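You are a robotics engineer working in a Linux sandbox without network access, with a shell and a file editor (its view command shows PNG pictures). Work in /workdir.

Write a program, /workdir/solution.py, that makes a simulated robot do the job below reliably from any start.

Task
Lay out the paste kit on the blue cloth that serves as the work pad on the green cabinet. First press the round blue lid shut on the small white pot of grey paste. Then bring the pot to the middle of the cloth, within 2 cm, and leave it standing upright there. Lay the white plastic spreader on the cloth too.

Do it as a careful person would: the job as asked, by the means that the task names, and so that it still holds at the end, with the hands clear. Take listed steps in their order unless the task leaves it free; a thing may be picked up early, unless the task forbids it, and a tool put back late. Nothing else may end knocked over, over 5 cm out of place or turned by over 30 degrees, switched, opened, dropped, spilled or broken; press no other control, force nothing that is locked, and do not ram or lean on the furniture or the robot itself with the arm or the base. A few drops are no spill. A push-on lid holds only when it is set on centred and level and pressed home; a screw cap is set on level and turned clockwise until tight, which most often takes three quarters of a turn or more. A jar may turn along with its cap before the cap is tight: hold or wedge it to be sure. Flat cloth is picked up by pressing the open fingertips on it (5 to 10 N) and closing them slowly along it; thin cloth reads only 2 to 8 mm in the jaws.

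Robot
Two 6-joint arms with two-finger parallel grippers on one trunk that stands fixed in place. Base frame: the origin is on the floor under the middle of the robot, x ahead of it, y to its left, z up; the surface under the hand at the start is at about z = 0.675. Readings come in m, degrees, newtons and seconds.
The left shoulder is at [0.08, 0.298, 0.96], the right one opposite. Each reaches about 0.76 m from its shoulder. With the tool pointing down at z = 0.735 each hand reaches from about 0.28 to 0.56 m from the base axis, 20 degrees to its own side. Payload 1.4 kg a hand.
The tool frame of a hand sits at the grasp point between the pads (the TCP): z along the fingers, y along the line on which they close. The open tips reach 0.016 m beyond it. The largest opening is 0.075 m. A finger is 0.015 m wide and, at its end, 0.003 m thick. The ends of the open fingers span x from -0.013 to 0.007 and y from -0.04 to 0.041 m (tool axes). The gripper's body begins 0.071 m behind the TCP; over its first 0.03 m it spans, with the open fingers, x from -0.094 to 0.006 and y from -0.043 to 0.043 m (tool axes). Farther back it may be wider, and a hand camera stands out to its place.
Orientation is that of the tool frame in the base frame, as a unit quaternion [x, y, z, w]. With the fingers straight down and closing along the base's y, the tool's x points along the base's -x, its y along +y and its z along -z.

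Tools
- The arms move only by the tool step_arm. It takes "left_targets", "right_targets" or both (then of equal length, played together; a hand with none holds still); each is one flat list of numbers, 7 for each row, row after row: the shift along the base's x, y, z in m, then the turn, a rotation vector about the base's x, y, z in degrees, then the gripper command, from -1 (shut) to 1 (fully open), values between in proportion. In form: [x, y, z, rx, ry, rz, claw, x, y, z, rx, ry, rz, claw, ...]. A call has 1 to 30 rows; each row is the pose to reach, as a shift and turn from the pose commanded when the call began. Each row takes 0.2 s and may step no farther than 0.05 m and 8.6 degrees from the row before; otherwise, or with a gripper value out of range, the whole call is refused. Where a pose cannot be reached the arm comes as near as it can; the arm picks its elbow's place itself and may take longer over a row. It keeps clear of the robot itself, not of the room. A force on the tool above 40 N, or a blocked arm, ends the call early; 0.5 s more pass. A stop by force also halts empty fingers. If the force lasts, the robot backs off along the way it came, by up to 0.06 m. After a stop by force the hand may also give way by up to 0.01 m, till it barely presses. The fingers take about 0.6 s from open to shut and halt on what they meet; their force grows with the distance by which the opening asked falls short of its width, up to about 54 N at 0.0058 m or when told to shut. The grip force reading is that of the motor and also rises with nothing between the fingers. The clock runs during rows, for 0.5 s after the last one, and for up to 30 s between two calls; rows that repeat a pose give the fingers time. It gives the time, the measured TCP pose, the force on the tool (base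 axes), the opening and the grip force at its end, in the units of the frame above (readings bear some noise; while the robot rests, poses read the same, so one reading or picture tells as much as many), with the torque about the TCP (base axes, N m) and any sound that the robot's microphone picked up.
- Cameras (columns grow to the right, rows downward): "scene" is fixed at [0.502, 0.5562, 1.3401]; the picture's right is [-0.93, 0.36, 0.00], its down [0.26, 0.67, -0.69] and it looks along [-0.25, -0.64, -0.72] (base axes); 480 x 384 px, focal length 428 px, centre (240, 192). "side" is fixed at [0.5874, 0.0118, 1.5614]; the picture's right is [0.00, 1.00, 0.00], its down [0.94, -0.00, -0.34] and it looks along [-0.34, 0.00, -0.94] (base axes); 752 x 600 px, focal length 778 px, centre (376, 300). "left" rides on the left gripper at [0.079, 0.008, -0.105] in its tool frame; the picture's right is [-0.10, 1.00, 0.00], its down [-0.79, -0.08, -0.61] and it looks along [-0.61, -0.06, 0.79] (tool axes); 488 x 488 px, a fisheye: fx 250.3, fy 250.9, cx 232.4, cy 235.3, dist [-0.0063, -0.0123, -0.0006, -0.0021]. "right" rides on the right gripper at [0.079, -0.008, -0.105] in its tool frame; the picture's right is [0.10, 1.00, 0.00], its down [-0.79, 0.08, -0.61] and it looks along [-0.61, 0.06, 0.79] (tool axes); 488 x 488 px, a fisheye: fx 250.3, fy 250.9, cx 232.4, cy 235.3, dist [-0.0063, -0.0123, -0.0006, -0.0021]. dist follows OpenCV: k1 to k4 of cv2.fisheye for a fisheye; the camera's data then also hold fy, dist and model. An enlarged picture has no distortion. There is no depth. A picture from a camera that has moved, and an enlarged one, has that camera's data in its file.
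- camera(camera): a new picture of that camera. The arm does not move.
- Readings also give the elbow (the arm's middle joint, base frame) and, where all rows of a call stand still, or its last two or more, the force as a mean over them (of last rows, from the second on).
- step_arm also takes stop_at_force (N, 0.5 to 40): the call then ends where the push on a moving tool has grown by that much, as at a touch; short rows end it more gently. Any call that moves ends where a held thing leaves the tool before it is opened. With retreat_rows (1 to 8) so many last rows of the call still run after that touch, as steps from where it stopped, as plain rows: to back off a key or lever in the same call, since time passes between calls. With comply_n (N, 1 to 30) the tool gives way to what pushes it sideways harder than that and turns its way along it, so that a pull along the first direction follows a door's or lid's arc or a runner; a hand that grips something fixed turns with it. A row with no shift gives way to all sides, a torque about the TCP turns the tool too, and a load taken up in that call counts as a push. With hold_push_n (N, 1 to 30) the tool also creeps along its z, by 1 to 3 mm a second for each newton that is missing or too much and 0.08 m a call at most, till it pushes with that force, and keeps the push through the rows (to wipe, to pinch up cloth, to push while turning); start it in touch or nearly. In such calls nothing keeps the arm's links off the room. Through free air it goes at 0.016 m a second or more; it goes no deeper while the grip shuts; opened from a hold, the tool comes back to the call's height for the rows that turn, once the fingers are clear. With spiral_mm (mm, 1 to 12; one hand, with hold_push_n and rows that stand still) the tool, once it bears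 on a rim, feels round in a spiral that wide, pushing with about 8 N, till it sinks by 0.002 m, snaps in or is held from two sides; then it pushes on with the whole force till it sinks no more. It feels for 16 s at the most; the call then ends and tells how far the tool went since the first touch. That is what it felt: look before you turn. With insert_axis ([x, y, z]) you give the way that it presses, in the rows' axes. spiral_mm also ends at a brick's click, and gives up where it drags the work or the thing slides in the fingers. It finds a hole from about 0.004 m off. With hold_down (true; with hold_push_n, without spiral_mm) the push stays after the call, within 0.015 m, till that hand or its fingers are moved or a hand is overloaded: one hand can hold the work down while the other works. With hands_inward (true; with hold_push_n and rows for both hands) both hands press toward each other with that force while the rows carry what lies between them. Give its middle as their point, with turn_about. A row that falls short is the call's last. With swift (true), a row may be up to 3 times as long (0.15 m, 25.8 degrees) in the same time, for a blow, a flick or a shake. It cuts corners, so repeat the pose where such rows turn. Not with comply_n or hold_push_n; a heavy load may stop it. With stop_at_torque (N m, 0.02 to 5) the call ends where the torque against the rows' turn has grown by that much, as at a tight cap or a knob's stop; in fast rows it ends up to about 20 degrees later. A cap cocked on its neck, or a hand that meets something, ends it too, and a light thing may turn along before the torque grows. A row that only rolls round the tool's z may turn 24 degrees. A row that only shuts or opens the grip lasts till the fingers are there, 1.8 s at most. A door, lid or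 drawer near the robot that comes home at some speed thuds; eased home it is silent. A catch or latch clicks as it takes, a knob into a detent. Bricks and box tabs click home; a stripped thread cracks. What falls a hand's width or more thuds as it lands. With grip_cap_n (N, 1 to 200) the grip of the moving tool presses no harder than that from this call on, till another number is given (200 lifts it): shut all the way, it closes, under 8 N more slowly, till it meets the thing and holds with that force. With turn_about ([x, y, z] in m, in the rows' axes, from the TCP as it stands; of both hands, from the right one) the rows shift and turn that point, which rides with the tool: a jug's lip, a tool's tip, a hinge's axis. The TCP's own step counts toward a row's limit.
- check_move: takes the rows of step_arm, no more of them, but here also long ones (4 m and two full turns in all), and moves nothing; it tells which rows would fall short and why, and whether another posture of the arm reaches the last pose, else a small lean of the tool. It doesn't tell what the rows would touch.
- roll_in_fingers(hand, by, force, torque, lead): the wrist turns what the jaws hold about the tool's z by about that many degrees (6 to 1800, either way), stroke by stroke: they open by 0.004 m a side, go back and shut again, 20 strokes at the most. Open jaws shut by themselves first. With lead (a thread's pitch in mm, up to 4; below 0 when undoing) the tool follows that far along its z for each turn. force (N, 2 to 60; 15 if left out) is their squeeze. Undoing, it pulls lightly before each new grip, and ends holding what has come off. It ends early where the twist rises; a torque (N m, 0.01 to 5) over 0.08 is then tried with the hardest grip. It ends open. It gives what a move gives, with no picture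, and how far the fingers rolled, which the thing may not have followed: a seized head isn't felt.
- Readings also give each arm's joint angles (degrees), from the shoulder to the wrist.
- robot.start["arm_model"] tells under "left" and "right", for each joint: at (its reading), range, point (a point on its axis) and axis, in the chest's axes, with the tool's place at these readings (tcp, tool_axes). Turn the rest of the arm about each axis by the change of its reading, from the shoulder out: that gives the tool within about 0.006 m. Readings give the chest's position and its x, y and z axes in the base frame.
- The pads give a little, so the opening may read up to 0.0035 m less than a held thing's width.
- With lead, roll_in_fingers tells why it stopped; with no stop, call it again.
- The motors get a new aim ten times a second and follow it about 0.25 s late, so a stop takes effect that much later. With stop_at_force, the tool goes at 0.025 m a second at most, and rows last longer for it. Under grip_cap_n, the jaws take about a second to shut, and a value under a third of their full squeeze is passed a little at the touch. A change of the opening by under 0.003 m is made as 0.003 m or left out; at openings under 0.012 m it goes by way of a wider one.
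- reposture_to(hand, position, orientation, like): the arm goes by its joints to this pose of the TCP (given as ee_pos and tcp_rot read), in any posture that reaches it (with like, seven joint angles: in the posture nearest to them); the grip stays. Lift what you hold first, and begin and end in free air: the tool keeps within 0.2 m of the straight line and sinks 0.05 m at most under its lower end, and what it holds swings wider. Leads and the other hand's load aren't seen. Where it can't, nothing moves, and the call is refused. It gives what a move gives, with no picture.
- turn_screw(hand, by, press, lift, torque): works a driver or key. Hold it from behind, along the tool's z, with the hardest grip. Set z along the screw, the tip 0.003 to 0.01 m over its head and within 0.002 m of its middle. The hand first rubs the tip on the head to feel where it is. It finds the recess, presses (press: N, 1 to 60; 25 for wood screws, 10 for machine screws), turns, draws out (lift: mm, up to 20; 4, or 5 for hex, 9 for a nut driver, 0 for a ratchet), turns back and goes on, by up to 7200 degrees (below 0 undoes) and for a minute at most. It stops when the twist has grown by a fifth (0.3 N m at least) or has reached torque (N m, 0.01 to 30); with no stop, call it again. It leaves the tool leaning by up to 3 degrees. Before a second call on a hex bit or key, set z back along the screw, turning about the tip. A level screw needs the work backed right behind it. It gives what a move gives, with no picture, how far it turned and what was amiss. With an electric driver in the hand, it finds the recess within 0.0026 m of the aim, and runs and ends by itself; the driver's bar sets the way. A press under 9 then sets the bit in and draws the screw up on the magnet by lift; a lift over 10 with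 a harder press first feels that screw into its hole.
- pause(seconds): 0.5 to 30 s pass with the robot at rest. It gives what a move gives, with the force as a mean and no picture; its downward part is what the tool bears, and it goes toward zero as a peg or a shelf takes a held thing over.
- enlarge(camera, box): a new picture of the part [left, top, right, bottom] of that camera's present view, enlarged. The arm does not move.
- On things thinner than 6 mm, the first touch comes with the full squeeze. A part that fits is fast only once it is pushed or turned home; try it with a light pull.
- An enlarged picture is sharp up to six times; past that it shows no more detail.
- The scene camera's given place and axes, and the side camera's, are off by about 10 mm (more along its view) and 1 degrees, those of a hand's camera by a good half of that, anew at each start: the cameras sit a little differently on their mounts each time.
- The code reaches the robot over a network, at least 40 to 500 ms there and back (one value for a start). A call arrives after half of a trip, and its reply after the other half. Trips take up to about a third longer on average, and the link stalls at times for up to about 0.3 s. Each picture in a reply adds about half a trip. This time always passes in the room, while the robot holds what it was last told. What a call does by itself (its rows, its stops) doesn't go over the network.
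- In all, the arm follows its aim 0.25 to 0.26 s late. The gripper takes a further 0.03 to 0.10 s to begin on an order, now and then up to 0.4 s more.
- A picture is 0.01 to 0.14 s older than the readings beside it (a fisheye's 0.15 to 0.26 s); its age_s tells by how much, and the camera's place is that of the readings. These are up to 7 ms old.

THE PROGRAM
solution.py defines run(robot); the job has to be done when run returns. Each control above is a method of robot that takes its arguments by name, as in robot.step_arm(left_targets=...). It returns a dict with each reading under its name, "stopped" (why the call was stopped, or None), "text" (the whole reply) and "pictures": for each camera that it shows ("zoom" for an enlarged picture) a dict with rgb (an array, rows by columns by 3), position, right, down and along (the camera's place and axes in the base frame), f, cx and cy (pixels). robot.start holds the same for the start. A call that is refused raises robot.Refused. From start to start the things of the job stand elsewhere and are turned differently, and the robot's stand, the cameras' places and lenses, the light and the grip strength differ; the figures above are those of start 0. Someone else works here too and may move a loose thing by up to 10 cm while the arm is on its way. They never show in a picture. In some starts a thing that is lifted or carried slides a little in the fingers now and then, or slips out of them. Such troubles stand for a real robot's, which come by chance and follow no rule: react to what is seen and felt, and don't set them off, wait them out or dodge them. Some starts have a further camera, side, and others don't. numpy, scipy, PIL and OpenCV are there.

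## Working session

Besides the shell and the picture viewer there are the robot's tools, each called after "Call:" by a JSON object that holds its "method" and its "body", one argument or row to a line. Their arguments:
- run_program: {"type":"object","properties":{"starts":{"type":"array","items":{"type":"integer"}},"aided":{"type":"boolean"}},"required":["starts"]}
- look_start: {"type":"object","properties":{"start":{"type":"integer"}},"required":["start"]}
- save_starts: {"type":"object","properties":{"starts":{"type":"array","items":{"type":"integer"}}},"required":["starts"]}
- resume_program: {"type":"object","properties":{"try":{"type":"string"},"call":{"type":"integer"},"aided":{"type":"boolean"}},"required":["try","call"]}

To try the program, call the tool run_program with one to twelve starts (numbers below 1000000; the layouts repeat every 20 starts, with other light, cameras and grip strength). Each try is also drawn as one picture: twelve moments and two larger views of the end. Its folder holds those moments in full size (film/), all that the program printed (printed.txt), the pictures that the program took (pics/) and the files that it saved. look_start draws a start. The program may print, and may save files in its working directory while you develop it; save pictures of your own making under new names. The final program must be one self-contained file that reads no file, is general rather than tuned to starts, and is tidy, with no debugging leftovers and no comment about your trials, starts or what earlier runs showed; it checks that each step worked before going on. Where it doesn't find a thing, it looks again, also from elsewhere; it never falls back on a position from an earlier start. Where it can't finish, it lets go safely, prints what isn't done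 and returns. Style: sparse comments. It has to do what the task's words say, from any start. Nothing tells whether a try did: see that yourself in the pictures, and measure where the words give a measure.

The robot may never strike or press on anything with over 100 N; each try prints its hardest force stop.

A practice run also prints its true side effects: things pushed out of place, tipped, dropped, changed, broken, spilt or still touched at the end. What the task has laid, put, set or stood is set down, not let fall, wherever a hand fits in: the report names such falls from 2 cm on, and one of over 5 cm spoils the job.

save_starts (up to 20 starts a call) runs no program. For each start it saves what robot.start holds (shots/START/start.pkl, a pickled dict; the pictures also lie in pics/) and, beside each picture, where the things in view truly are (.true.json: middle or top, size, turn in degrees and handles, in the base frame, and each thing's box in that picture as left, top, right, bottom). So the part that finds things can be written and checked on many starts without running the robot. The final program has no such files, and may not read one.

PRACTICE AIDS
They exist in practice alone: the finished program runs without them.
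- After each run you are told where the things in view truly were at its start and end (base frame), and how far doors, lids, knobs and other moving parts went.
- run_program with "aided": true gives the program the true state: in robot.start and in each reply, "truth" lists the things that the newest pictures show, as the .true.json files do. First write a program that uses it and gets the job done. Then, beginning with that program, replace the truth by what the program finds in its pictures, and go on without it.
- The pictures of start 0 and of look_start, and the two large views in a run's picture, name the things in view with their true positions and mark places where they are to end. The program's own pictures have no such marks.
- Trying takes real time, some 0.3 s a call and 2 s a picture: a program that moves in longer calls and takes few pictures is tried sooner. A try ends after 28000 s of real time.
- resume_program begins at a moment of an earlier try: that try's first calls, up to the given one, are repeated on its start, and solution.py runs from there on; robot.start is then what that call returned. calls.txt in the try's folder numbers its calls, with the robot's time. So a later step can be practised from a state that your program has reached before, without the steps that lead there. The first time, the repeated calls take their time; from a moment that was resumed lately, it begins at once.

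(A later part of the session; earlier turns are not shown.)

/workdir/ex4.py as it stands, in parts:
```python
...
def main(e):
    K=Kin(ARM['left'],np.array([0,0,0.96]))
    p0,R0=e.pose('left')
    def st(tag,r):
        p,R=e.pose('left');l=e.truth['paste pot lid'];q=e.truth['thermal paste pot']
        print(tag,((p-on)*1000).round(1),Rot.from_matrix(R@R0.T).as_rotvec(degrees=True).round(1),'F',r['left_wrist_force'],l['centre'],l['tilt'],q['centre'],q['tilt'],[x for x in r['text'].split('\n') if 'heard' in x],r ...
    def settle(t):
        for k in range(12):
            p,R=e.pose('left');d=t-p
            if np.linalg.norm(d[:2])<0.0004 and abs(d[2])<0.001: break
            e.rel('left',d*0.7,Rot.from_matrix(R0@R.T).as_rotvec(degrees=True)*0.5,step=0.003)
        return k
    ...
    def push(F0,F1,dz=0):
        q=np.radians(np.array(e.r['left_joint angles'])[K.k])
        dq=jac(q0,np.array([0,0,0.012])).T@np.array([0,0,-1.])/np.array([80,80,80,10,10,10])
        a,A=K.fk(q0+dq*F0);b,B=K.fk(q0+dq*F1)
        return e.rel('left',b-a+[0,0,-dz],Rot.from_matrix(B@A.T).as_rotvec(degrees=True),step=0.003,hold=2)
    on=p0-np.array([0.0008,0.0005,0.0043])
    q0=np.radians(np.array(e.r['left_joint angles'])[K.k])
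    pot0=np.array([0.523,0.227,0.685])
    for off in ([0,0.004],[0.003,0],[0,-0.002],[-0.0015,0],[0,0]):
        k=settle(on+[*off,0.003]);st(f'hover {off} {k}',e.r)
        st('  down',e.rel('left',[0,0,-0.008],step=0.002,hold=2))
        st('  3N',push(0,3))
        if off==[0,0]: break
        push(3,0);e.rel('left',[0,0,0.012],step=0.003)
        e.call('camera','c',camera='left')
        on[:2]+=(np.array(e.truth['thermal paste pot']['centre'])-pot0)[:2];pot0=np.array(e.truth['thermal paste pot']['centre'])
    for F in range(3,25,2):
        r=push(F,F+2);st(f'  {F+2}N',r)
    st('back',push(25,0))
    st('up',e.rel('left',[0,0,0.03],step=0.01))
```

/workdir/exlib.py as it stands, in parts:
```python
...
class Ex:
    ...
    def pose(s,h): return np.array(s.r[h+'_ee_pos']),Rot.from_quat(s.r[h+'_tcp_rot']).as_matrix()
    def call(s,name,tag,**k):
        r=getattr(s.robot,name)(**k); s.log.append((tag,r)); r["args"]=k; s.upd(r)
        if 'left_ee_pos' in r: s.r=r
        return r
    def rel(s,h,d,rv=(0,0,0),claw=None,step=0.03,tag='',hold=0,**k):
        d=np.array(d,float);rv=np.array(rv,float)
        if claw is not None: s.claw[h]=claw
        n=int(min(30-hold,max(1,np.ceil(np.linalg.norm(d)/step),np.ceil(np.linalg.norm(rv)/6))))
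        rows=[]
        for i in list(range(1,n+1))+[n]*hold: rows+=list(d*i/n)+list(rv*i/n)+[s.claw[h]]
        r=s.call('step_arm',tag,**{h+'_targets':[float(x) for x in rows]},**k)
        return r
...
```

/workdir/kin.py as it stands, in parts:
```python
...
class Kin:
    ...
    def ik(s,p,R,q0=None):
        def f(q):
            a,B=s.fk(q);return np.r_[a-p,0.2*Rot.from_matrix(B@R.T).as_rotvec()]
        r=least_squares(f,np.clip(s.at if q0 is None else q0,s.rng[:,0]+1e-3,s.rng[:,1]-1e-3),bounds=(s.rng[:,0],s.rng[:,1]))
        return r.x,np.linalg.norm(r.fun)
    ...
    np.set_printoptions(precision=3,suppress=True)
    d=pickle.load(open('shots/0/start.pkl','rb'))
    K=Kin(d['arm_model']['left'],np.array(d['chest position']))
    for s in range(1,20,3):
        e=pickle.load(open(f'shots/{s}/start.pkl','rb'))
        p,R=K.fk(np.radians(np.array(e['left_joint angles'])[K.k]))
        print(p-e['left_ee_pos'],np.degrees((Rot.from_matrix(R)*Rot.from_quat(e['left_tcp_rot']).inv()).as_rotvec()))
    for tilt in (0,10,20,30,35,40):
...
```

Call:
{"method": "resume_program", "body": {
  "try": "runs/003_start0",
  "call": 26,
  "aided": true
}}

```text
start 0: the program ran to its end; ended at 137 s after 81 calls; force stops 0; side effects: none; picture: runs/005_start0/film.png
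truly, at the start (base frame, m): thermal paste pot middle [0.523, 0.227, 0.685], turned 37.0 degrees; microfibre cloth middle [0.451, -0.061, 0.678], its own corners [[0.286, 0.108, 0.678], [0.283, -0.215, 0.679], [0.606, -0.223, 0.678], [0.608, 0.1, 0.68]], 100% lying open; plastic paste spreader middle [0.35, 0.161, 0.678], turned 68.0 degrees; paste pot lid middle [0.44, 0.17, 0.68], turned -90.0 degrees; laptop processor middle [0.676, -0.092, 0.761], turned -90.0 degrees; top second small parts cabinet drawer middle [0.715, -0.092, 0.923], slid to 0.0 (shut 0.0, open 0.125); top left small parts cabinet drawer middle [0.715, 0.005, 0.923], slid to 0.0 (shut 0.0, open 0.125); second second small parts cabinet drawer middle [0.715, -0.092, 0.85], slid to 0.0 (shut 0.0, open 0.125); wireless card middle [0.681, 0.005, 0.761], turned -90.0 degrees; second left small parts cabinet drawer middle [0.715, 0.005, 0.85], slid to 0.0 (shut 0.0, open 0.125); top third small parts cabinet drawer middle [0.715, -0.189, 0.923], slid to 0.0 (shut 0.0, open 0.125); second third small parts cabinet drawer middle [0.715, -0.189, 0.85], slid to 0.0 (shut 0.0, open 0.125); third second small parts cabinet drawer middle [0.715, -0.092, 0.777], slid to 0.0 (shut 0.0, open 0.125); third left small parts cabinet drawer middle [0.715, 0.005, 0.777], slid to 0.0 (shut 0.0, open 0.125); copper heat sink middle [0.635, 0.241, 0.68], turned -90.0 degrees; laptop processor middle [0.716, -0.092, 0.761], turned -90.0 degrees
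truly, at the end (base frame, m): thermal paste pot middle [0.523, 0.227, 0.685], turned 37.0 degrees; microfibre cloth middle [0.451, -0.061, 0.678], its own corners [[0.286, 0.108, 0.678], [0.283, -0.215, 0.679], [0.606, -0.223, 0.678], [0.608, 0.1, 0.68]], 100% lying open; plastic paste spreader middle [0.35, 0.161, 0.678], turned 68.0 degrees; paste pot lid middle [0.523, 0.227, 0.694], turned -82.0 degrees; copper heat sink middle [0.635, 0.241, 0.68], turned -90.0 degrees; charge button middle [0.715, 0.195, 0.707], slid to -0.0 (shut 0.0, open 0.002); battery charger middle [0.747, 0.275, 0.69], turned -90.0 degrees; wireless card middle [0.681, 0.005, 0.761], turned -90.0 degrees; two-gigabyte memory module middle [0.717, 0.022, 0.688], turned 0.0 degrees; bottom left small parts cabinet drawer middle [0.715, 0.005, 0.704], slid to 0.0 (shut 0.0, open 0.125); third left small parts cabinet drawer middle [0.715, 0.005, 0.777], slid to 0.0 (shut 0.0, open 0.125); second left small parts cabinet drawer middle [0.715, 0.005, 0.85], slid to 0.0 (shut 0.0, open 0.125); battery charger cord middle [0.844, 0.308, 0.763]; top left small parts cabinet drawer middle [0.715, 0.005, 0.923], slid to 0.0 (shut 0.0, open 0.125); laptop processor middle [0.676, -0.092, 0.761], turned -90.0 degrees; bottom second small parts cabinet drawer middle [0.715, -0.092, 0.704], slid to 0.0 (shut 0.0, open 0.125)
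truly, parts that move: top second small parts cabinet drawer slides from 0 (shut) to 125 (open) mm: 0 at the start, 0 to 0 on the way, 0 at the end; top left small parts cabinet drawer slides from 0 (shut) to 125 (open) mm: 0 at the start, 0 to 0 on the way, 0 at the end; second second small parts cabinet drawer slides from 0 (shut) to 125 (open) mm: 0 at the start, 0 to 0 on the way, 0 at the end; second left small parts cabinet drawer slides from 0 (shut) to 125 (open) mm: 0 at the start, 0 to 0 on the way, 0 at the end; top third small parts cabinet drawer slides from 0 (shut) to 125 (open) mm: 0 at the start, 0 to 0 on the way, 0 at the end; second third small parts cabinet drawer slides from 0 (shut) to 125 (open) mm: 0 at the start, 0 to 0 on the way, 0 at the end; third second small parts cabinet drawer slides from 0 (shut) to 125 (open) mm: 0 at the start, 0 to 0 on the way, 0 at the end; third left small parts cabinet drawer slides from 0 (shut) to 125 (open) mm: 0 at the start, 0 to 0 on the way, 0 at the end
2] F [5.1, -0.8, -2.8] [0.523, 0.227, 0.694] 0 [0.523, 0.227, 0.685] 0 [] None
  down [ 2.9 -3.8  2.5] [-0.1 -0.8  0.2] F [0.3, 0.4, -0.2] [0.523, 0.227, 0.694] 0 [0.523, 0.227, 0.685] 0 [] None
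  3N [-2.2 -3.1 -2.1] [-0.2 -0.1  0.2] F [-2.5, 0.8, 2.5] [0.523, 0.227, 0.694] 0 [0.523, 0.227, 0.685] 0 [] None
hover [-0.0015, 0] 11 [-2.1 -0.1  2.6] [-0.1  0.1  0.1] F [-5.2, 1.0, 1.9] [0.523, 0.227, 0.694] 0 [0.523, 0.227, 0.685] 0 [] None
  down [-4.1  0.2 -6.5] [0.  0.6 0.1] F [-4.9, 0.7, 2.2] [0.523, 0.227, 0.694] 0 [0.523, 0.227, 0.685] 0 [] None
  3N [ -8.4   0.8 -13.7] [ 0.2  1.6 -0. ] F [-2.2, 0.6, 2.5] [0.523, 0.227, 0.694] 0 [0.523, 0.227, 0.685] 0 [] None
hover [0, 0] 5 [0.2 0.1 3.7] [ 0.1 -0.1  0.1] F [0.1, 0.2, -1.8] [0.523, 0.227, 0.694] 0 [0.523, 0.227, 0.685] 0 [] None
  down [3.6 0.1 3.8] [-0.1 -0.9  0.1] F [0.1, -0.6, 0.7] [0.523, 0.227, 0.694] 0 [0.523, 0.227, 0.685] 0 [] None
  3N [-1.4  0.2 -1.4] [0. 0. 0.] F [-3.5, 0.6, 1.5] [0.523, 0.227, 0.694] 0 [0.523, 0.227, 0.685] 0 [] None
  5N [-6.3  1.1 -7. ] [0.2 1.  0.1] F [-1.5, 0.4, 2.4] [0.523, 0.227, 0.694] 0 [0.523, 0.227, 0.685] 0 [] None
  7N [-12.7   2.3 -14. ] [0.5 2.3 0.1] F [-1.2, 0.5, 1.6] [0.523, 0.227, 0.694] 0 [0.523, 0.227, 0.685] 0 [] None
  9N [-19.8   2.8 -19.6] [0.6 3.4 0.1] F [1.1, -0.4, -0.3] [0.523, 0.227, 0.694] 0 [0.523, 0.227, 0.685] 0 [] None
  11N [-21.    3.9 -21. ] [0.7 3.7 0.1] F [-2.0, 0.2, 2.9] [0.523, 0.227, 0.694] 0 [0.523, 0.227, 0.685] 0 [] None
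  13N [-21.2   4.1 -21.3] [0.9 3.8 0.1] F [0.3, -0.9, 4.7] [0.523, 0.227, 0.694] 0 [0.523, 0.227, 0.685] 0 [] None
  15N [-21.3   4.5 -21.7] [0.9 3.9 0.1] F [1.0, -0.7, 6.1] [0.523, 0.227, 0.694] 0 [0.523, 0.227, 0.685] 0 [] None
  17N [-21.5   4.5 -22.1] [0.9 4.  0.1] F [1.9, -0.4, 9.4] [0.523, 0.227, 0.694] 0 [0.523, 0.227, 0.685] 0 [] None
  19N [-21.9   4.3 -22.4] [1.  4.2 0. ] F [1.1, 0.0, 10.3] [0.523, 0.227, 0.694] 0 [0.523, 0.227, 0.685] 0 [] None
  21N [-22.3   4.2 -22.8] [1.1 4.3 0. ] F [-0.2, 0.2, 12.8] [0.523, 0.227, 0.694] 0 [0.523, 0.227, 0.685] 0 [] None
  23N [-22.3   4.3 -22.9] [1.1 4.3 0. ] F [2.7, -1.6, 14.5] [0.523, 0.227, 0.694] 0 [0.523, 0.227, 0.685] 0 [] None
  25N [-22.5   4.7 -23.3] [1.1 4.3 0. ] F [2.9, -1.1, 16.3] [0.523, 0.227, 0.694] 0 [0.523, 0.227, 0.685] 0 [] None
back [-3.3  0.7 -7.2] [ 0.2  0.6 -0. ] F [0.2, 0.1, -1.7] [0.523, 0.227, 0.694] 0 [0.523, 0.227, 0.685] 0 [] None
up [-2.2  0.4 22.6] [0.1 0.4 0. ] F [-1.9, -0.1, -3.1] [0.523, 0.227, 0.694] 0 [0.523, 0.227, 0.685] 0 [] None
```

```bash
cd /workdir; head -8 runs/005_start0/printed.txt; python3 - <<'E'
import pickle
L=pickle.load(open('runs/005_start0/log.pkl','rb'))
for i,(t,r) in enumerate(L[:5]):
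    if 'left_ee_pos' in r: print(i,t,r['left_ee_pos'],r['left_grip_width'],r['left_gripper_force'],r.get('args'),r['stopped'])
E
```

```text
hover [0, 0.004] 11 [-0.1  4.3  2.2] [-0.   0.   0.1] F [2.2, -1.5, 0.8] [0.523, 0.227, 0.694] 0 [0.523, 0.227, 0.685] 0 [] None
  down [2.7 3.8 0.5] [-0.1 -0.7  0.1] F [-0.5, -0.2, 2.0] [0.523, 0.227, 0.694] 0 [0.523, 0.227, 0.685] 0 [] None
  3N [-5.2  5.8 -9.9] [0.3 0.8 0. ] F [0.2, -0.4, 2.7] [0.523, 0.227, 0.694] 0 [0.523, 0.227, 0.685] 0 [] None
hover [0.003, 0] 11 [3.3 0.2 4.3] [ 0.2 -0.  -0.3] F [-3.7, 1.1, 1.3] [0.523, 0.227, 0.694] 0 [0.523, 0.227, 0.685] 0 [] None
  down [ 3.5  0.  -2.9] [ 0.1 -0.  -0.5] F [-4.0, 1.3, 2.3] [0.523, 0.227, 0.694] 0 [0.523, 0.227, 0.685] 0 [] None
  3N [-0.6  0.8 -9.8] [ 0.2  0.5 -0.5] F [-0.2, 0.7, 1.3] [0.523, 0.227, 0.694] 0 [0.523, 0.227, 0.685] 0 [] None
hover [0, -0.002] 5 [-0.1 -2.3  2.9] [ 0.1 -0.   0.2] F [5.1, -0.8, -2.8] [0.523, 0.227, 0.694] 0 [0.523, 0.227, 0.685] 0 [] None
  down [ 2.9 -3.8  2.5] [-0.1 -0.8  0.2] F [0.3, 0.4, -0.2] [0.523, 0.227, 0.694] 0 [0.523, 0.227, 0.685] 0 [] None
0 start [0.5216, 0.2299, 0.7169] 0.0476 31.4 None None
1  [0.5195, 0.2318, 0.7145] 0.0748 0.0 {'left_targets': [-0.000560000000000016, 0.002450000000000002, -0.0009099999999999775, 0.0, 0.0, 0.0, 1.0]} None
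2  [0.5194, 0.2332, 0.7144] 0.0748 0.0 {'left_targets': [0.0009099999999999775, 0.0011199999999999932, 0.0007699999999999929, -0.004352841146620411, -0.056644209131678405, 0.0015464040915623984, 1.0]} None
3  [0.5192, 0.2332, 0.7144] 0.0748 0.0 {'left_targets': [0.0009799999999999698, 0.000140000000000004, 0.0008399999999999852, -0.004352841146620411, -0.056644209131678405, 0.0015464040915623984, 1.0]} None
4  [0.52, 0.2333, 0.7153] 0.0748 0.1 {'left_targets': [0.0011199999999999544, 0.000140000000000004, 0.0008399999999999852, -0.004352841146620411, -0.056644209131678405, 0.0015464040915623984, 1.0]} None
```

```bash
cd /workdir; python3 - <<'E'
s=open('ex4.py').read()
s=s.replace("    p0,R0=e.pose('left')\n","    p0,R0=e.pose('left');e.claw['left']=-1\n")
a=s.index("    for off in");b=s.index("    for F in range")
s=s[:a]+'''    for off in ([0,0.004],[0.003,0],[0,-0.002],[-0.0015,0],[0.001,0.001]):
        k=settle(on+[*off,0.012])
        for i in range(16):
            p,R=e.pose('left');d=(on+[*off,0]-p)*0.8;d[2]=-0.002
            r=e.rel('left',d,Rot.from_matrix(R0@R.T).as_rotvec(degrees=True)*0.4,step=0.002)
            z=e.pose('left')[0][2]-on[2]
            if z<0.002: st(f'  {off}',r)
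            if z<-0.005: break
        if off==[0.001,0.001]: break
        e.rel('left',[0,0,0.035],step=0.003)
        e.call('camera','c',camera='left')
        on[:2]+=(np.array(e.truth['thermal paste pot']['centre'])-pot0)[:2];pot0=np.array(e.truth['thermal paste pot']['centre'])
'''+s[b:].replace('range(3,25,2)','range(0,24,2)').replace('push(25,0)','push(24,0)')
s=s.replace("l['centre'],l['tilt'],q['centre'],q['tilt']","(np.array(l['centre'])*1000-[523,227,675]).round(),l['tilt'],(np.array(q['centre'])*1000-[523,227,675]).round(),q['tilt']")
open('ex4.py','w').write(s)
E
cat exlib.py kinlib.py vis0.py ex4.py > solution.py
```

```text
(no output)
```

Call:
{"method": "resume_program", "body": {
  "try": "runs/003_start0",
  "call": 26,
  "aided": true
}}

```text
start 0: the program ran to its end; ended at 202 s after 144 calls; force stops 0; side effects: paste pot/cap is still touched; picture: runs/006_start0/film.png
truly, at the start (base frame, m): thermal paste pot middle [0.523, 0.227, 0.685], turned 37.0 degrees; microfibre cloth middle [0.451, -0.061, 0.678], its own corners [[0.286, 0.108, 0.678], [0.283, -0.215, 0.679], [0.606, -0.223, 0.678], [0.608, 0.1, 0.68]], 100% lying open; plastic paste spreader middle [0.35, 0.161, 0.678], turned 68.0 degrees; paste pot lid middle [0.44, 0.17, 0.68], turned -90.0 degrees; laptop processor middle [0.676, -0.092, 0.761], turned -90.0 degrees; top second small parts cabinet drawer middle [0.715, -0.092, 0.923], slid to 0.0 (shut 0.0, open 0.125); top left small parts cabinet drawer middle [0.715, 0.005, 0.923], slid to 0.0 (shut 0.0, open 0.125); second second small parts cabinet drawer middle [0.715, -0.092, 0.85], slid to 0.0 (shut 0.0, open 0.125); wireless card middle [0.681, 0.005, 0.761], turned -90.0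 degrees; second left small parts cabinet drawer middle [0.715, 0.005, 0.85], slid to 0.0 (shut 0.0, open 0.125); top third small parts cabinet drawer middle [0.715, -0.189, 0.923], slid to 0.0 (shut 0.0, open 0.125); second third small parts cabinet drawer middle [0.715, -0.189, 0.85], slid to 0.0 (shut 0.0, open 0.125); third second small parts cabinet drawer middle [0.715, -0.092, 0.777], slid to 0.0 (shut 0.0, open 0.125); third left small parts cabinet drawer middle [0.715, 0.005, 0.777], slid to 0.0 (shut 0.0, open 0.125); copper heat sink middle [0.635, 0.241, 0.68], turned -90.0 degrees; laptop processor middle [0.716, -0.092, 0.761], turned -90.0 degrees
truly, at the end (base frame, m): thermal paste pot middle [0.478, 0.234, 0.685], turned 37.0 degrees; microfibre cloth middle [0.451, -0.061, 0.678], its own corners [[0.286, 0.108, 0.678], [0.283, -0.215, 0.679], [0.606, -0.223, 0.678], [0.608, 0.1, 0.68]], 100% lying open; plastic paste spreader middle [0.35, 0.161, 0.678], turned 68.0 degrees; paste pot lid middle [0.478, 0.235, 0.708], turned -82.0 degrees; copper heat sink middle [0.635, 0.241, 0.68], turned -90.0 degrees; charge button middle [0.715, 0.195, 0.707], slid to -0.0 (shut 0.0, open 0.002); battery charger middle [0.747, 0.275, 0.69], turned -90.0 degrees; wireless card middle [0.681, 0.005, 0.761], turned -90.0 degrees; two-gigabyte memory module middle [0.717, 0.022, 0.688], turned 0.0 degrees; bottom left small parts cabinet drawer middle [0.715, 0.005, 0.704], slid to 0.0 (shut 0.0, open 0.125); third left small parts cabinet drawer middle [0.715, 0.005, 0.777], slid to 0.0 (shut 0.0, open 0.125); second left small parts cabinet drawer middle [0.715, 0.005, 0.85], slid to 0.0 (shut 0.0, open 0.125); battery charger cord middle [0.844, 0.308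, 0.763]; laptop processor middle [0.676, -0.092, 0.761], turned -90.0 degrees; top left small parts cabinet drawer middle [0.715, 0.005, 0.923], slid to 0.0 (shut 0.0, open 0.125); bottom second small parts cabinet drawer middle [0.715, -0.092, 0.704], slid to 0.0 (shut 0.0, open 0.125)
truly, parts that move: top second small parts cabinet drawer slides from 0 (shut) to 125 (open) mm: 0 at the start, 0 to 0 on the way, 0 at the end; top left small parts cabinet drawer slides from 0 (shut) to 125 (open) mm: 0 at the start, 0 to 0 on the way, 0 at the end; second second small parts cabinet drawer slides from 0 (shut) to 125 (open) mm: 0 at the start, 0 to 0 on the way, 0 at the end; second left small parts cabinet drawer slides from 0 (shut) to 125 (open) mm: 0 at the start, 0 to 0 on the way, 0 at the end; top third small parts cabinet drawer slides from 0 (shut) to 125 (open) mm: 0 at the start, 0 to 0 on the way, 0 at the end; second third small parts cabinet drawer slides from 0 (shut) to 125 (open) mm: 0 at the start, 0 to 0 on the way, 0 at the end; third second small parts cabinet drawer slides from 0 (shut) to 125 (open) mm: 0 at the start, 0 to 0 on the way, 0 at the end; third left small parts cabinet drawer slides from 0 (shut) to 125 (open) mm: 0 at the start, 0 to 0 on the way, 0 at the end
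9 -0.2 -6.4] [-0.  -0.1  0.1] F [-5.3, 0.4, 4.1] [-26.   4.  20.] 1 [-26.   4.  10.] 0 [] None
  [0.001, 0.001] [0.1 1.6 1. ] [0.  0.2 0.1] F [-4.9, 0.3, 1.8] [-31.   7.  26.] 2 [-31.   5.  10.] 0 [] None
  [0.001, 0.001] [ 1.9  1.6 -0.2] [0.  0.2 0.1] F [-4.3, 0.1, 1.8] [-30.   7.  25.] 1 [-31.   5.  10.] 0 [] None
  [0.001, 0.001] [ 4.   1.  -0.4] [-0.2 -0.5  0.1] F [1.0, 0.4, 0.9] [-27.   7.  25.] 1 [-31.   5.  10.] 0 [] None
  [0.001, 0.001] [ 4.4  0.5 -0.9] [-0.2 -0.6 -0. ] F [3.4, 0.4, 3.5] [-27.   6.  25.] 1 [-31.   5.  10.] 0 [] None
  [0.001, 0.001] [ 4.4  0.  -1.1] [-0.1 -0.8  0. ] F [3.5, -0.2, 3.9] [-27.   6.  25.] 0 [-31.   5.  10.] 0 [] None
  [0.001, 0.001] [ 4.   0.8 -1.1] [-0.2 -1.3  0.1] F [-4.8, 0.5, 4.3] [-27.   6.  25.] 0 [-31.   5.  10.] 0 [] None
  [0.001, 0.001] [ 4.   0.9 -1.2] [-0.1 -1.2  0.1] F [1.1, 0.5, 5.2] [-27.   6.  25.] 0 [-31.   5.  10.] 0 [] None
  [0.001, 0.001] [ 3.8  0.5 -1.3] [-0.2 -1.2 -0. ] F [-1.5, 0.4, 5.4] [-27.   6.  25.] 0 [-31.   5.  10.] 0 [] None
  2N [ 3.6  0.4 -1.8] [-0.2 -1.2 -0. ] F [-2.6, -0.2, 8.1] [-27.   6.  25.] 0 [-31.   5.  10.] 0 [] None
  4N [ 3.4  0.6 -2.1] [-0.1 -1.2  0. ] F [-0.6, 1.0, 9.0] [-27.   6.  25.] 0 [-31.   5.  10.] 0 [] None
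  6N [ 3.2  0.  -2.6] [-0.1 -0.9 -0.1] F [0.8, -0.6, 12.6] [-27.   6.  25.] 1 [-31.   5.  10.] 0 [] None
  8N [ 3.3  1.  -3.1] [-0.2 -0.8  0.1] F [1.4, -0.5, 14.7] [-26.   6.  25.] 1 [-31.   5.  10.] 0 [] None
  10N [ 3.1  0.6 -3.5] [-0.2 -0.7 -0. ] F [-2.3, 0.0, 18.4] [-26.   6.  24.] 1 [-31.   5.  10.] 0 [] None
  12N [ 3.7 -0.7 -5.8] [-0.4 -0.7 -0. ] F [-0.5, 1.5, 18.3] [-26.   5.  23.] 8 [-31.   5.  10.] 1 [] None
  14N [ 3.8 -0.6 -7.6] [-0.5 -0.5  0.1] F [-0.7, 0.2, 19.5] [-26.   5.  22.] 14 [-30.   5.  10.] 1 [] None
  16N [ 3.7 -1.4 -7.9] [-0.5 -0.4  0.2] F [-1.4, 0.8, 22.2] [-26.   4.  22.] 14 [-30.   5.  10.] 1 [] None
  18N [ 2.8 -0.7 -9.1] [-0.7 -0.2  0.3] F [0.5, 0.1, 24.4] [-26.   4.  21.] 14 [-30.   5.  10.] 0 [] None
  20N [ 1.6 -0.8 -9.8] [-0.6  0.3  0.1] F [-0.1, 0.2, 26.4] [-25.   4.  21.] 14 [-30.   5.  10.] 0 [] None
  22N [  0.5  -0.8 -11.8] [-0.6  0.5  0.1] F [-1.1, 0.4, 28.1] [-25.   4.  21.] 14 [-30.   4.  10.] 0 [] None
  24N [ -1.2  -0.8 -14.8] [-0.5  1.   0.1] F [-0.8, 0.6, 30.4] [-25.   4.  21.] 14 [-30.   4.  10.] 0 [] None
back [ 4.9 -2.1 -4.8] [-1.1 -1.5  0.1] F [1.4, 0.1, 3.2] [-26.   4.  22.] 13 [-30.   4.  10.] 0 [] None
up [-12.    1.1   7.4] [-0.3  2.2  0.1] F [3.5, -1.1, -4.9] [-44.   8.  33.] 17 [-45.   7.  10.] 0 [] None
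```

```bash
cd /workdir; cat runs/006_start0/printed.txt | head -48
```

```text
  [0, 0.004] [-1.9  4.5  0.3] [-0.1  0.4  0.3] F [-3.8, 0.6, 1.4] [-2.  5. 26.] 2 [ 0.  0. 10.] 0 [] None
  [0, 0.004] [ 0.6  3.7 -0.2] [-0.1  0.   0.2] F [-6.0, 0.9, 2.7] [ 0.  4. 25.] 1 [ 0.  0. 10.] 0 [] None
  [0, 0.004] [3.3 4.4 0. ] [-0.1 -0.5 -0.1] F [-1.3, 0.1, 1.3] [ 3.  4. 25.] 1 [ 0.  0. 10.] 0 [] None
  [0, 0.004] [ 3.6  3.2 -0.9] [-0.1 -0.7 -0.2] F [-2.1, 0.2, 3.1] [ 4.  4. 25.] 0 [ 0.  0. 10.] 0 [] None
  [0, 0.004] [ 3.5  2.7 -1.1] [-0.2 -0.9 -0.1] F [-2.2, 0.1, 5.0] [ 4.  4. 25.] 0 [ 0.  0. 10.] 0 [] None
  [0, 0.004] [ 3.5  4.2 -0.9] [-0.2 -1.  -0.1] F [1.4, -0.5, 4.4] [ 4.  4. 25.] 0 [ 0.  0. 10.] 0 [] None
  [0.003, 0] [ 3.1 -0.3  1.2] [-0.2  0.1 -0.1] F [-4.3, 0.4, 1.7] [-6.  3. 27.] 1 [-9.  2. 10.] 0 [] None
  [0.003, 0] [ 5.  -0.7  0.8] [-0.1 -0.3 -0.1] F [-1.2, -0.3, 2.6] [-4.  3. 26.] 1 [-9.  2. 10.] 0 [] None
  [0.003, 0] [ 4.9  0.2 -0.6] [-0.1 -0.6 -0.1] F [-2.4, -0.1, 2.7] [-4.  3. 25.] 1 [-9.  2. 10.] 0 [] None
  [0.003, 0] [ 4.7 -0.3 -0.8] [-0.1 -0.5 -0.1] F [-0.7, -0.5, 1.5] [-4.  3. 25.] 1 [-9.  2. 10.] 0 [] None
  [0.003, 0] [ 4.7 -0.3 -1. ] [-0.1 -0.6 -0.1] F [4.2, -1.0, 3.7] [-4.  3. 25.] 1 [-9.  2. 10.] 0 [] None
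  [0.003, 0] [ 4.6 -0.8 -1.2] [-0.1 -0.6 -0.2] F [-0.9, -0.1, 4.0] [-4.  3. 25.] 1 [-9.  2. 10.] 0 [] None
  [0.003, 0] [ 4.7 -0.9 -1.1] [-0.1 -0.6 -0.2] F [1.8, -0.9, 5.5] [-4.  2. 25.] 1 [-9.  2. 10.] 0 [] None
  [0, -0.002] [ 0.  -2.   0.9] [ 0.   0.2 -0.1] F [-2.9, 0.5, 1.7] [-19.   3.  27.] 1 [-19.   4.  10.] 0 [] None
  [0, -0.002] [ 0.1 -1.8 -0.4] [ 0.   0.2 -0.1] F [-5.2, 0.5, 2.5] [-19.   3.  25.] 1 [-19.   4.  10.] 0 [] None
  [0, -0.002] [ 1.8 -2.8 -0.7] [-0.  -0.2 -0.1] F [-2.6, -0.9, 3.2] [-17.   3.  25.] 1 [-19.   4.  10.] 0 [] None
  [0, -0.002] [ 2.1 -2.2 -1.2] [-0.  -0.4 -0.1] F [1.7, -0.2, 3.8] [-17.   3.  25.] 1 [-19.   4.  10.] 0 [] None
  [0, -0.002] [ 2.1 -2.1 -1.5] [-0.  -0.5  0. ] F [-5.3, 0.3, 5.1] [-17.   3.  25.] 1 [-19.   4.  10.] 0 [] None
  [0, -0.002] [ 2.4 -2.3 -1.5] [-0.  -0.6 -0.1] F [2.1, -0.6, 5.4] [-17.   3.  25.] 1 [-19.   4.  10.] 0 [] None
  [-0.0015, 0] [-2.6  0.2  0.8] [-0.1  0.1 -0.1] F [-7.4, 0.3, 2.3] [-28.   4.  27.] 1 [-25.   4.  10.] 0 [] None
  [-0.0015, 0] [-2.1 -0.2  0. ] [-0.1  0.1 -0.1] F [-5.0, 0.6, 1.8] [-27.   4.  26.] 1 [-25.   4.  10.] 0 [] None
  [-0.0015, 0] [-0.7 -0.4 -0.4] [-0.1  0.  -0.1] F [-3.8, 0.4, 2.3] [-26.   4.  25.] 1 [-25.   4.  10.] 0 [] None
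  [-0.0015, 0] [-0.5  0.  -0.5] [-0.1  0.  -0. ] F [-4.9, -0.7, 2.8] [-26.   4.  25.] 1 [-25.   4.  10.] 0 [] None
  [-0.0015, 0] [ 0.9 -0.1 -0.5] [-0.1 -0.2 -0. ] F [-2.4, -0.5, 3.6] [-24.   4.  25.] 1 [-24.   4.  10.] 0 [] None
  [-0.0015, 0] [-0.9 -0.2 -6.4] [-0.  -0.1  0.1] F [-5.3, 0.4, 4.1] [-26.   4.  20.] 1 [-26.   4.  10.] 0 [] None
  [0.001, 0.001] [0.1 1.6 1. ] [0.  0.2 0.1] F [-4.9, 0.3, 1.8] [-31.   7.  26.] 2 [-31.   5.  10.] 0 [] None
  [0.001, 0.001] [ 1.9  1.6 -0.2] [0.  0.2 0.1] F [-4.3, 0.1, 1.8] [-30.   7.  25.] 1 [-31.   5.  10.] 0 [] None
  [0.001, 0.001] [ 4.   1.  -0.4] [-0.2 -0.5  0.1] F [1.0, 0.4, 0.9] [-27.   7.  25.] 1 [-31.   5.  10.] 0 [] None
  [0.001, 0.001] [ 4.4  0.5 -0.9] [-0.2 -0.6 -0. ] F [3.4, 0.4, 3.5] [-27.   6.  25.] 1 [-31.   5.  10.] 0 [] None
  [0.001, 0.001] [ 4.4  0.  -1.1] [-0.1 -0.8  0. ] F [3.5, -0.2, 3.9] [-27.   6.  25.] 0 [-31.   5.  10.] 0 [] None
  [0.001, 0.001] [ 4.   0.8 -1.1] [-0.2 -1.3  0.1] F [-4.8, 0.5, 4.3] [-27.   6.  25.] 0 [-31.   5.  10.] 0 [] None
  [0.001, 0.001] [ 4.   0.9 -1.2] [-0.1 -1.2  0.1] F [1.1, 0.5, 5.2] [-27.   6.  25.] 0 [-31.   5.  10.] 0 [] None
  [0.001, 0.001] [ 3.8  0.5 -1.3] [-0.2 -1.2 -0. ] F [-1.5, 0.4, 5.4] [-27.   6.  25.] 0 [-31.   5.  10.] 0 [] None
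  2N [ 3.6  0.4 -1.8] [-0.2 -1.2 -0. ] F [-2.6, -0.2, 8.1] [-27.   6.  25.] 0 [-31.   5.  10.] 0 [] None
  4N [ 3.4  0.6 -2.1] [-0.1 -1.2  0. ] F [-0.6, 1.0, 9.0] [-27.   6.  25.] 0 [-31.   5.  10.] 0 [] None
  6N [ 3.2  0.  -2.6] [-0.1 -0.9 -0.1] F [0.8, -0.6, 12.6] [-27.   6.  25.] 1 [-31.   5.  10.] 0 [] None
  8N [ 3.3  1.  -3.1] [-0.2 -0.8  0.1] F [1.4, -0.5, 14.7] [-26.   6.  25.] 1 [-31.   5.  10.] 0 [] None
  10N [ 3.1  0.6 -3.5] [-0.2 -0.7 -0. ] F [-2.3, 0.0, 18.4] [-26.   6.  24.] 1 [-31.   5.  10.] 0 [] None
  12N [ 3.7 -0.7 -5.8] [-0.4 -0.7 -0. ] F [-0.5, 1.5, 18.3] [-26.   5.  23.] 8 [-31.   5.  10.] 1 [] None
  14N [ 3.8 -0.6 -7.6] [-0.5 -0.5  0.1] F [-0.7, 0.2, 19.5] [-26.   5.  22.] 14 [-30.   5.  10.] 1 [] None
  16N [ 3.7 -1.4 -7.9] [-0.5 -0.4  0.2] F [-1.4, 0.8, 22.2] [-26.   4.  22.] 14 [-30.   5.  10.] 1 [] None
  18N [ 2.8 -0.7 -9.1] [-0.7 -0.2  0.3] F [0.5, 0.1, 24.4] [-26.   4.  21.] 14 [-30.   5.  10.] 0 [] None
  20N [ 1.6 -0.8 -9.8] [-0.6  0.3  0.1] F [-0.1, 0.2, 26.4] [-25.   4.  21.] 14 [-30.   5.  10.] 0 [] None
  22N [  0.5  -0.8 -11.8] [-0.6  0.5  0.1] F [-1.1, 0.4, 28.1] [-25.   4.  21.] 14 [-30.   4.  10.] 0 [] None
  24N [ -1.2  -0.8 -14.8] [-0.5  1.   0.1] F [-0.8, 0.6, 30.4] [-25.   4.  21.] 14 [-30.   4.  10.] 0 [] None
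back [ 4.9 -2.1 -4.8] [-1.1 -1.5  0.1] F [1.4, 0.1, 3.2] [-26.   4.  22.] 13 [-30.   4.  10.] 0 [] None
up [-12.    1.1   7.4] [-0.3  2.2  0.1] F [3.5, -1.1, -4.9] [-44.   8.  33.] 17 [-45.   7.  10.] 0 [] None
```

```bash
cd /workdir; cat > t4.py <<'E'
from kin import *
import sys
np.set_printoptions(precision=2,suppress=True,linewidth=200)
d=pickle.load(open('shots/0/start.pkl','rb'));K=Kin(d['arm_model']['left'],np.array(d['chest position']))
L=pickle.load(open('runs/006_start0/log.pkl','rb'))
d=L[0][1]
pc=np.array(d['left_ee_pos']);Rc=Rot.from_quat(d['left_tcp_rot'])
X=[];Q=[]
for i,(t,r) in enumerate(L[1:]):
    a=r['args'].get('left_targets')
    if a is None: continue
    pc=pc+a[-7:-4];Rc=Rot.from_rotvec(a[-4:-1],degrees=True)*Rc
    q=np.radians(np.array(r['left_joint angles'])[K.k]);qc,e=K.ik(pc,Rc.as_matrix(),q)
    q,e=K.ik(np.array(r['left_ee_pos']),Rot.from_quat(r['left_tcp_rot']).as_matrix(),q)
    X.append(np.degrees(qc));Q.append(np.degrees(q))
X=np.array(X)[:110];Q=np.array(Q)[:110]
im=np.full((900,1300,3),255,np.uint8)
import cv2
for j in range(6):
    m=Q[:,j].mean();sc=130/max(np.ptp(X[:,j]),np.ptp(Q[:,j]));m=(X[:,j].max()+X[:,j].min())/2
    for A,c in ((X,(0,0,255)),(Q,(255,0,0))):
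        P=np.c_[np.arange(len(A))*11+60,75+150*j-(A[:,j]-m)*sc].astype(np.int32)
        cv2.polylines(im,[P],False,c,1)
        for p in P: cv2.circle(im,tuple(int(x) for x in p),2,c,-1)
    cv2.putText(im,f'J{j+1} {130/sc:.1f}',(0,150*j+20),0,.5,(0,0,0))
cv2.imwrite('v/m.png',im)
E
python3 t4.py
```

```text
(no output)
```

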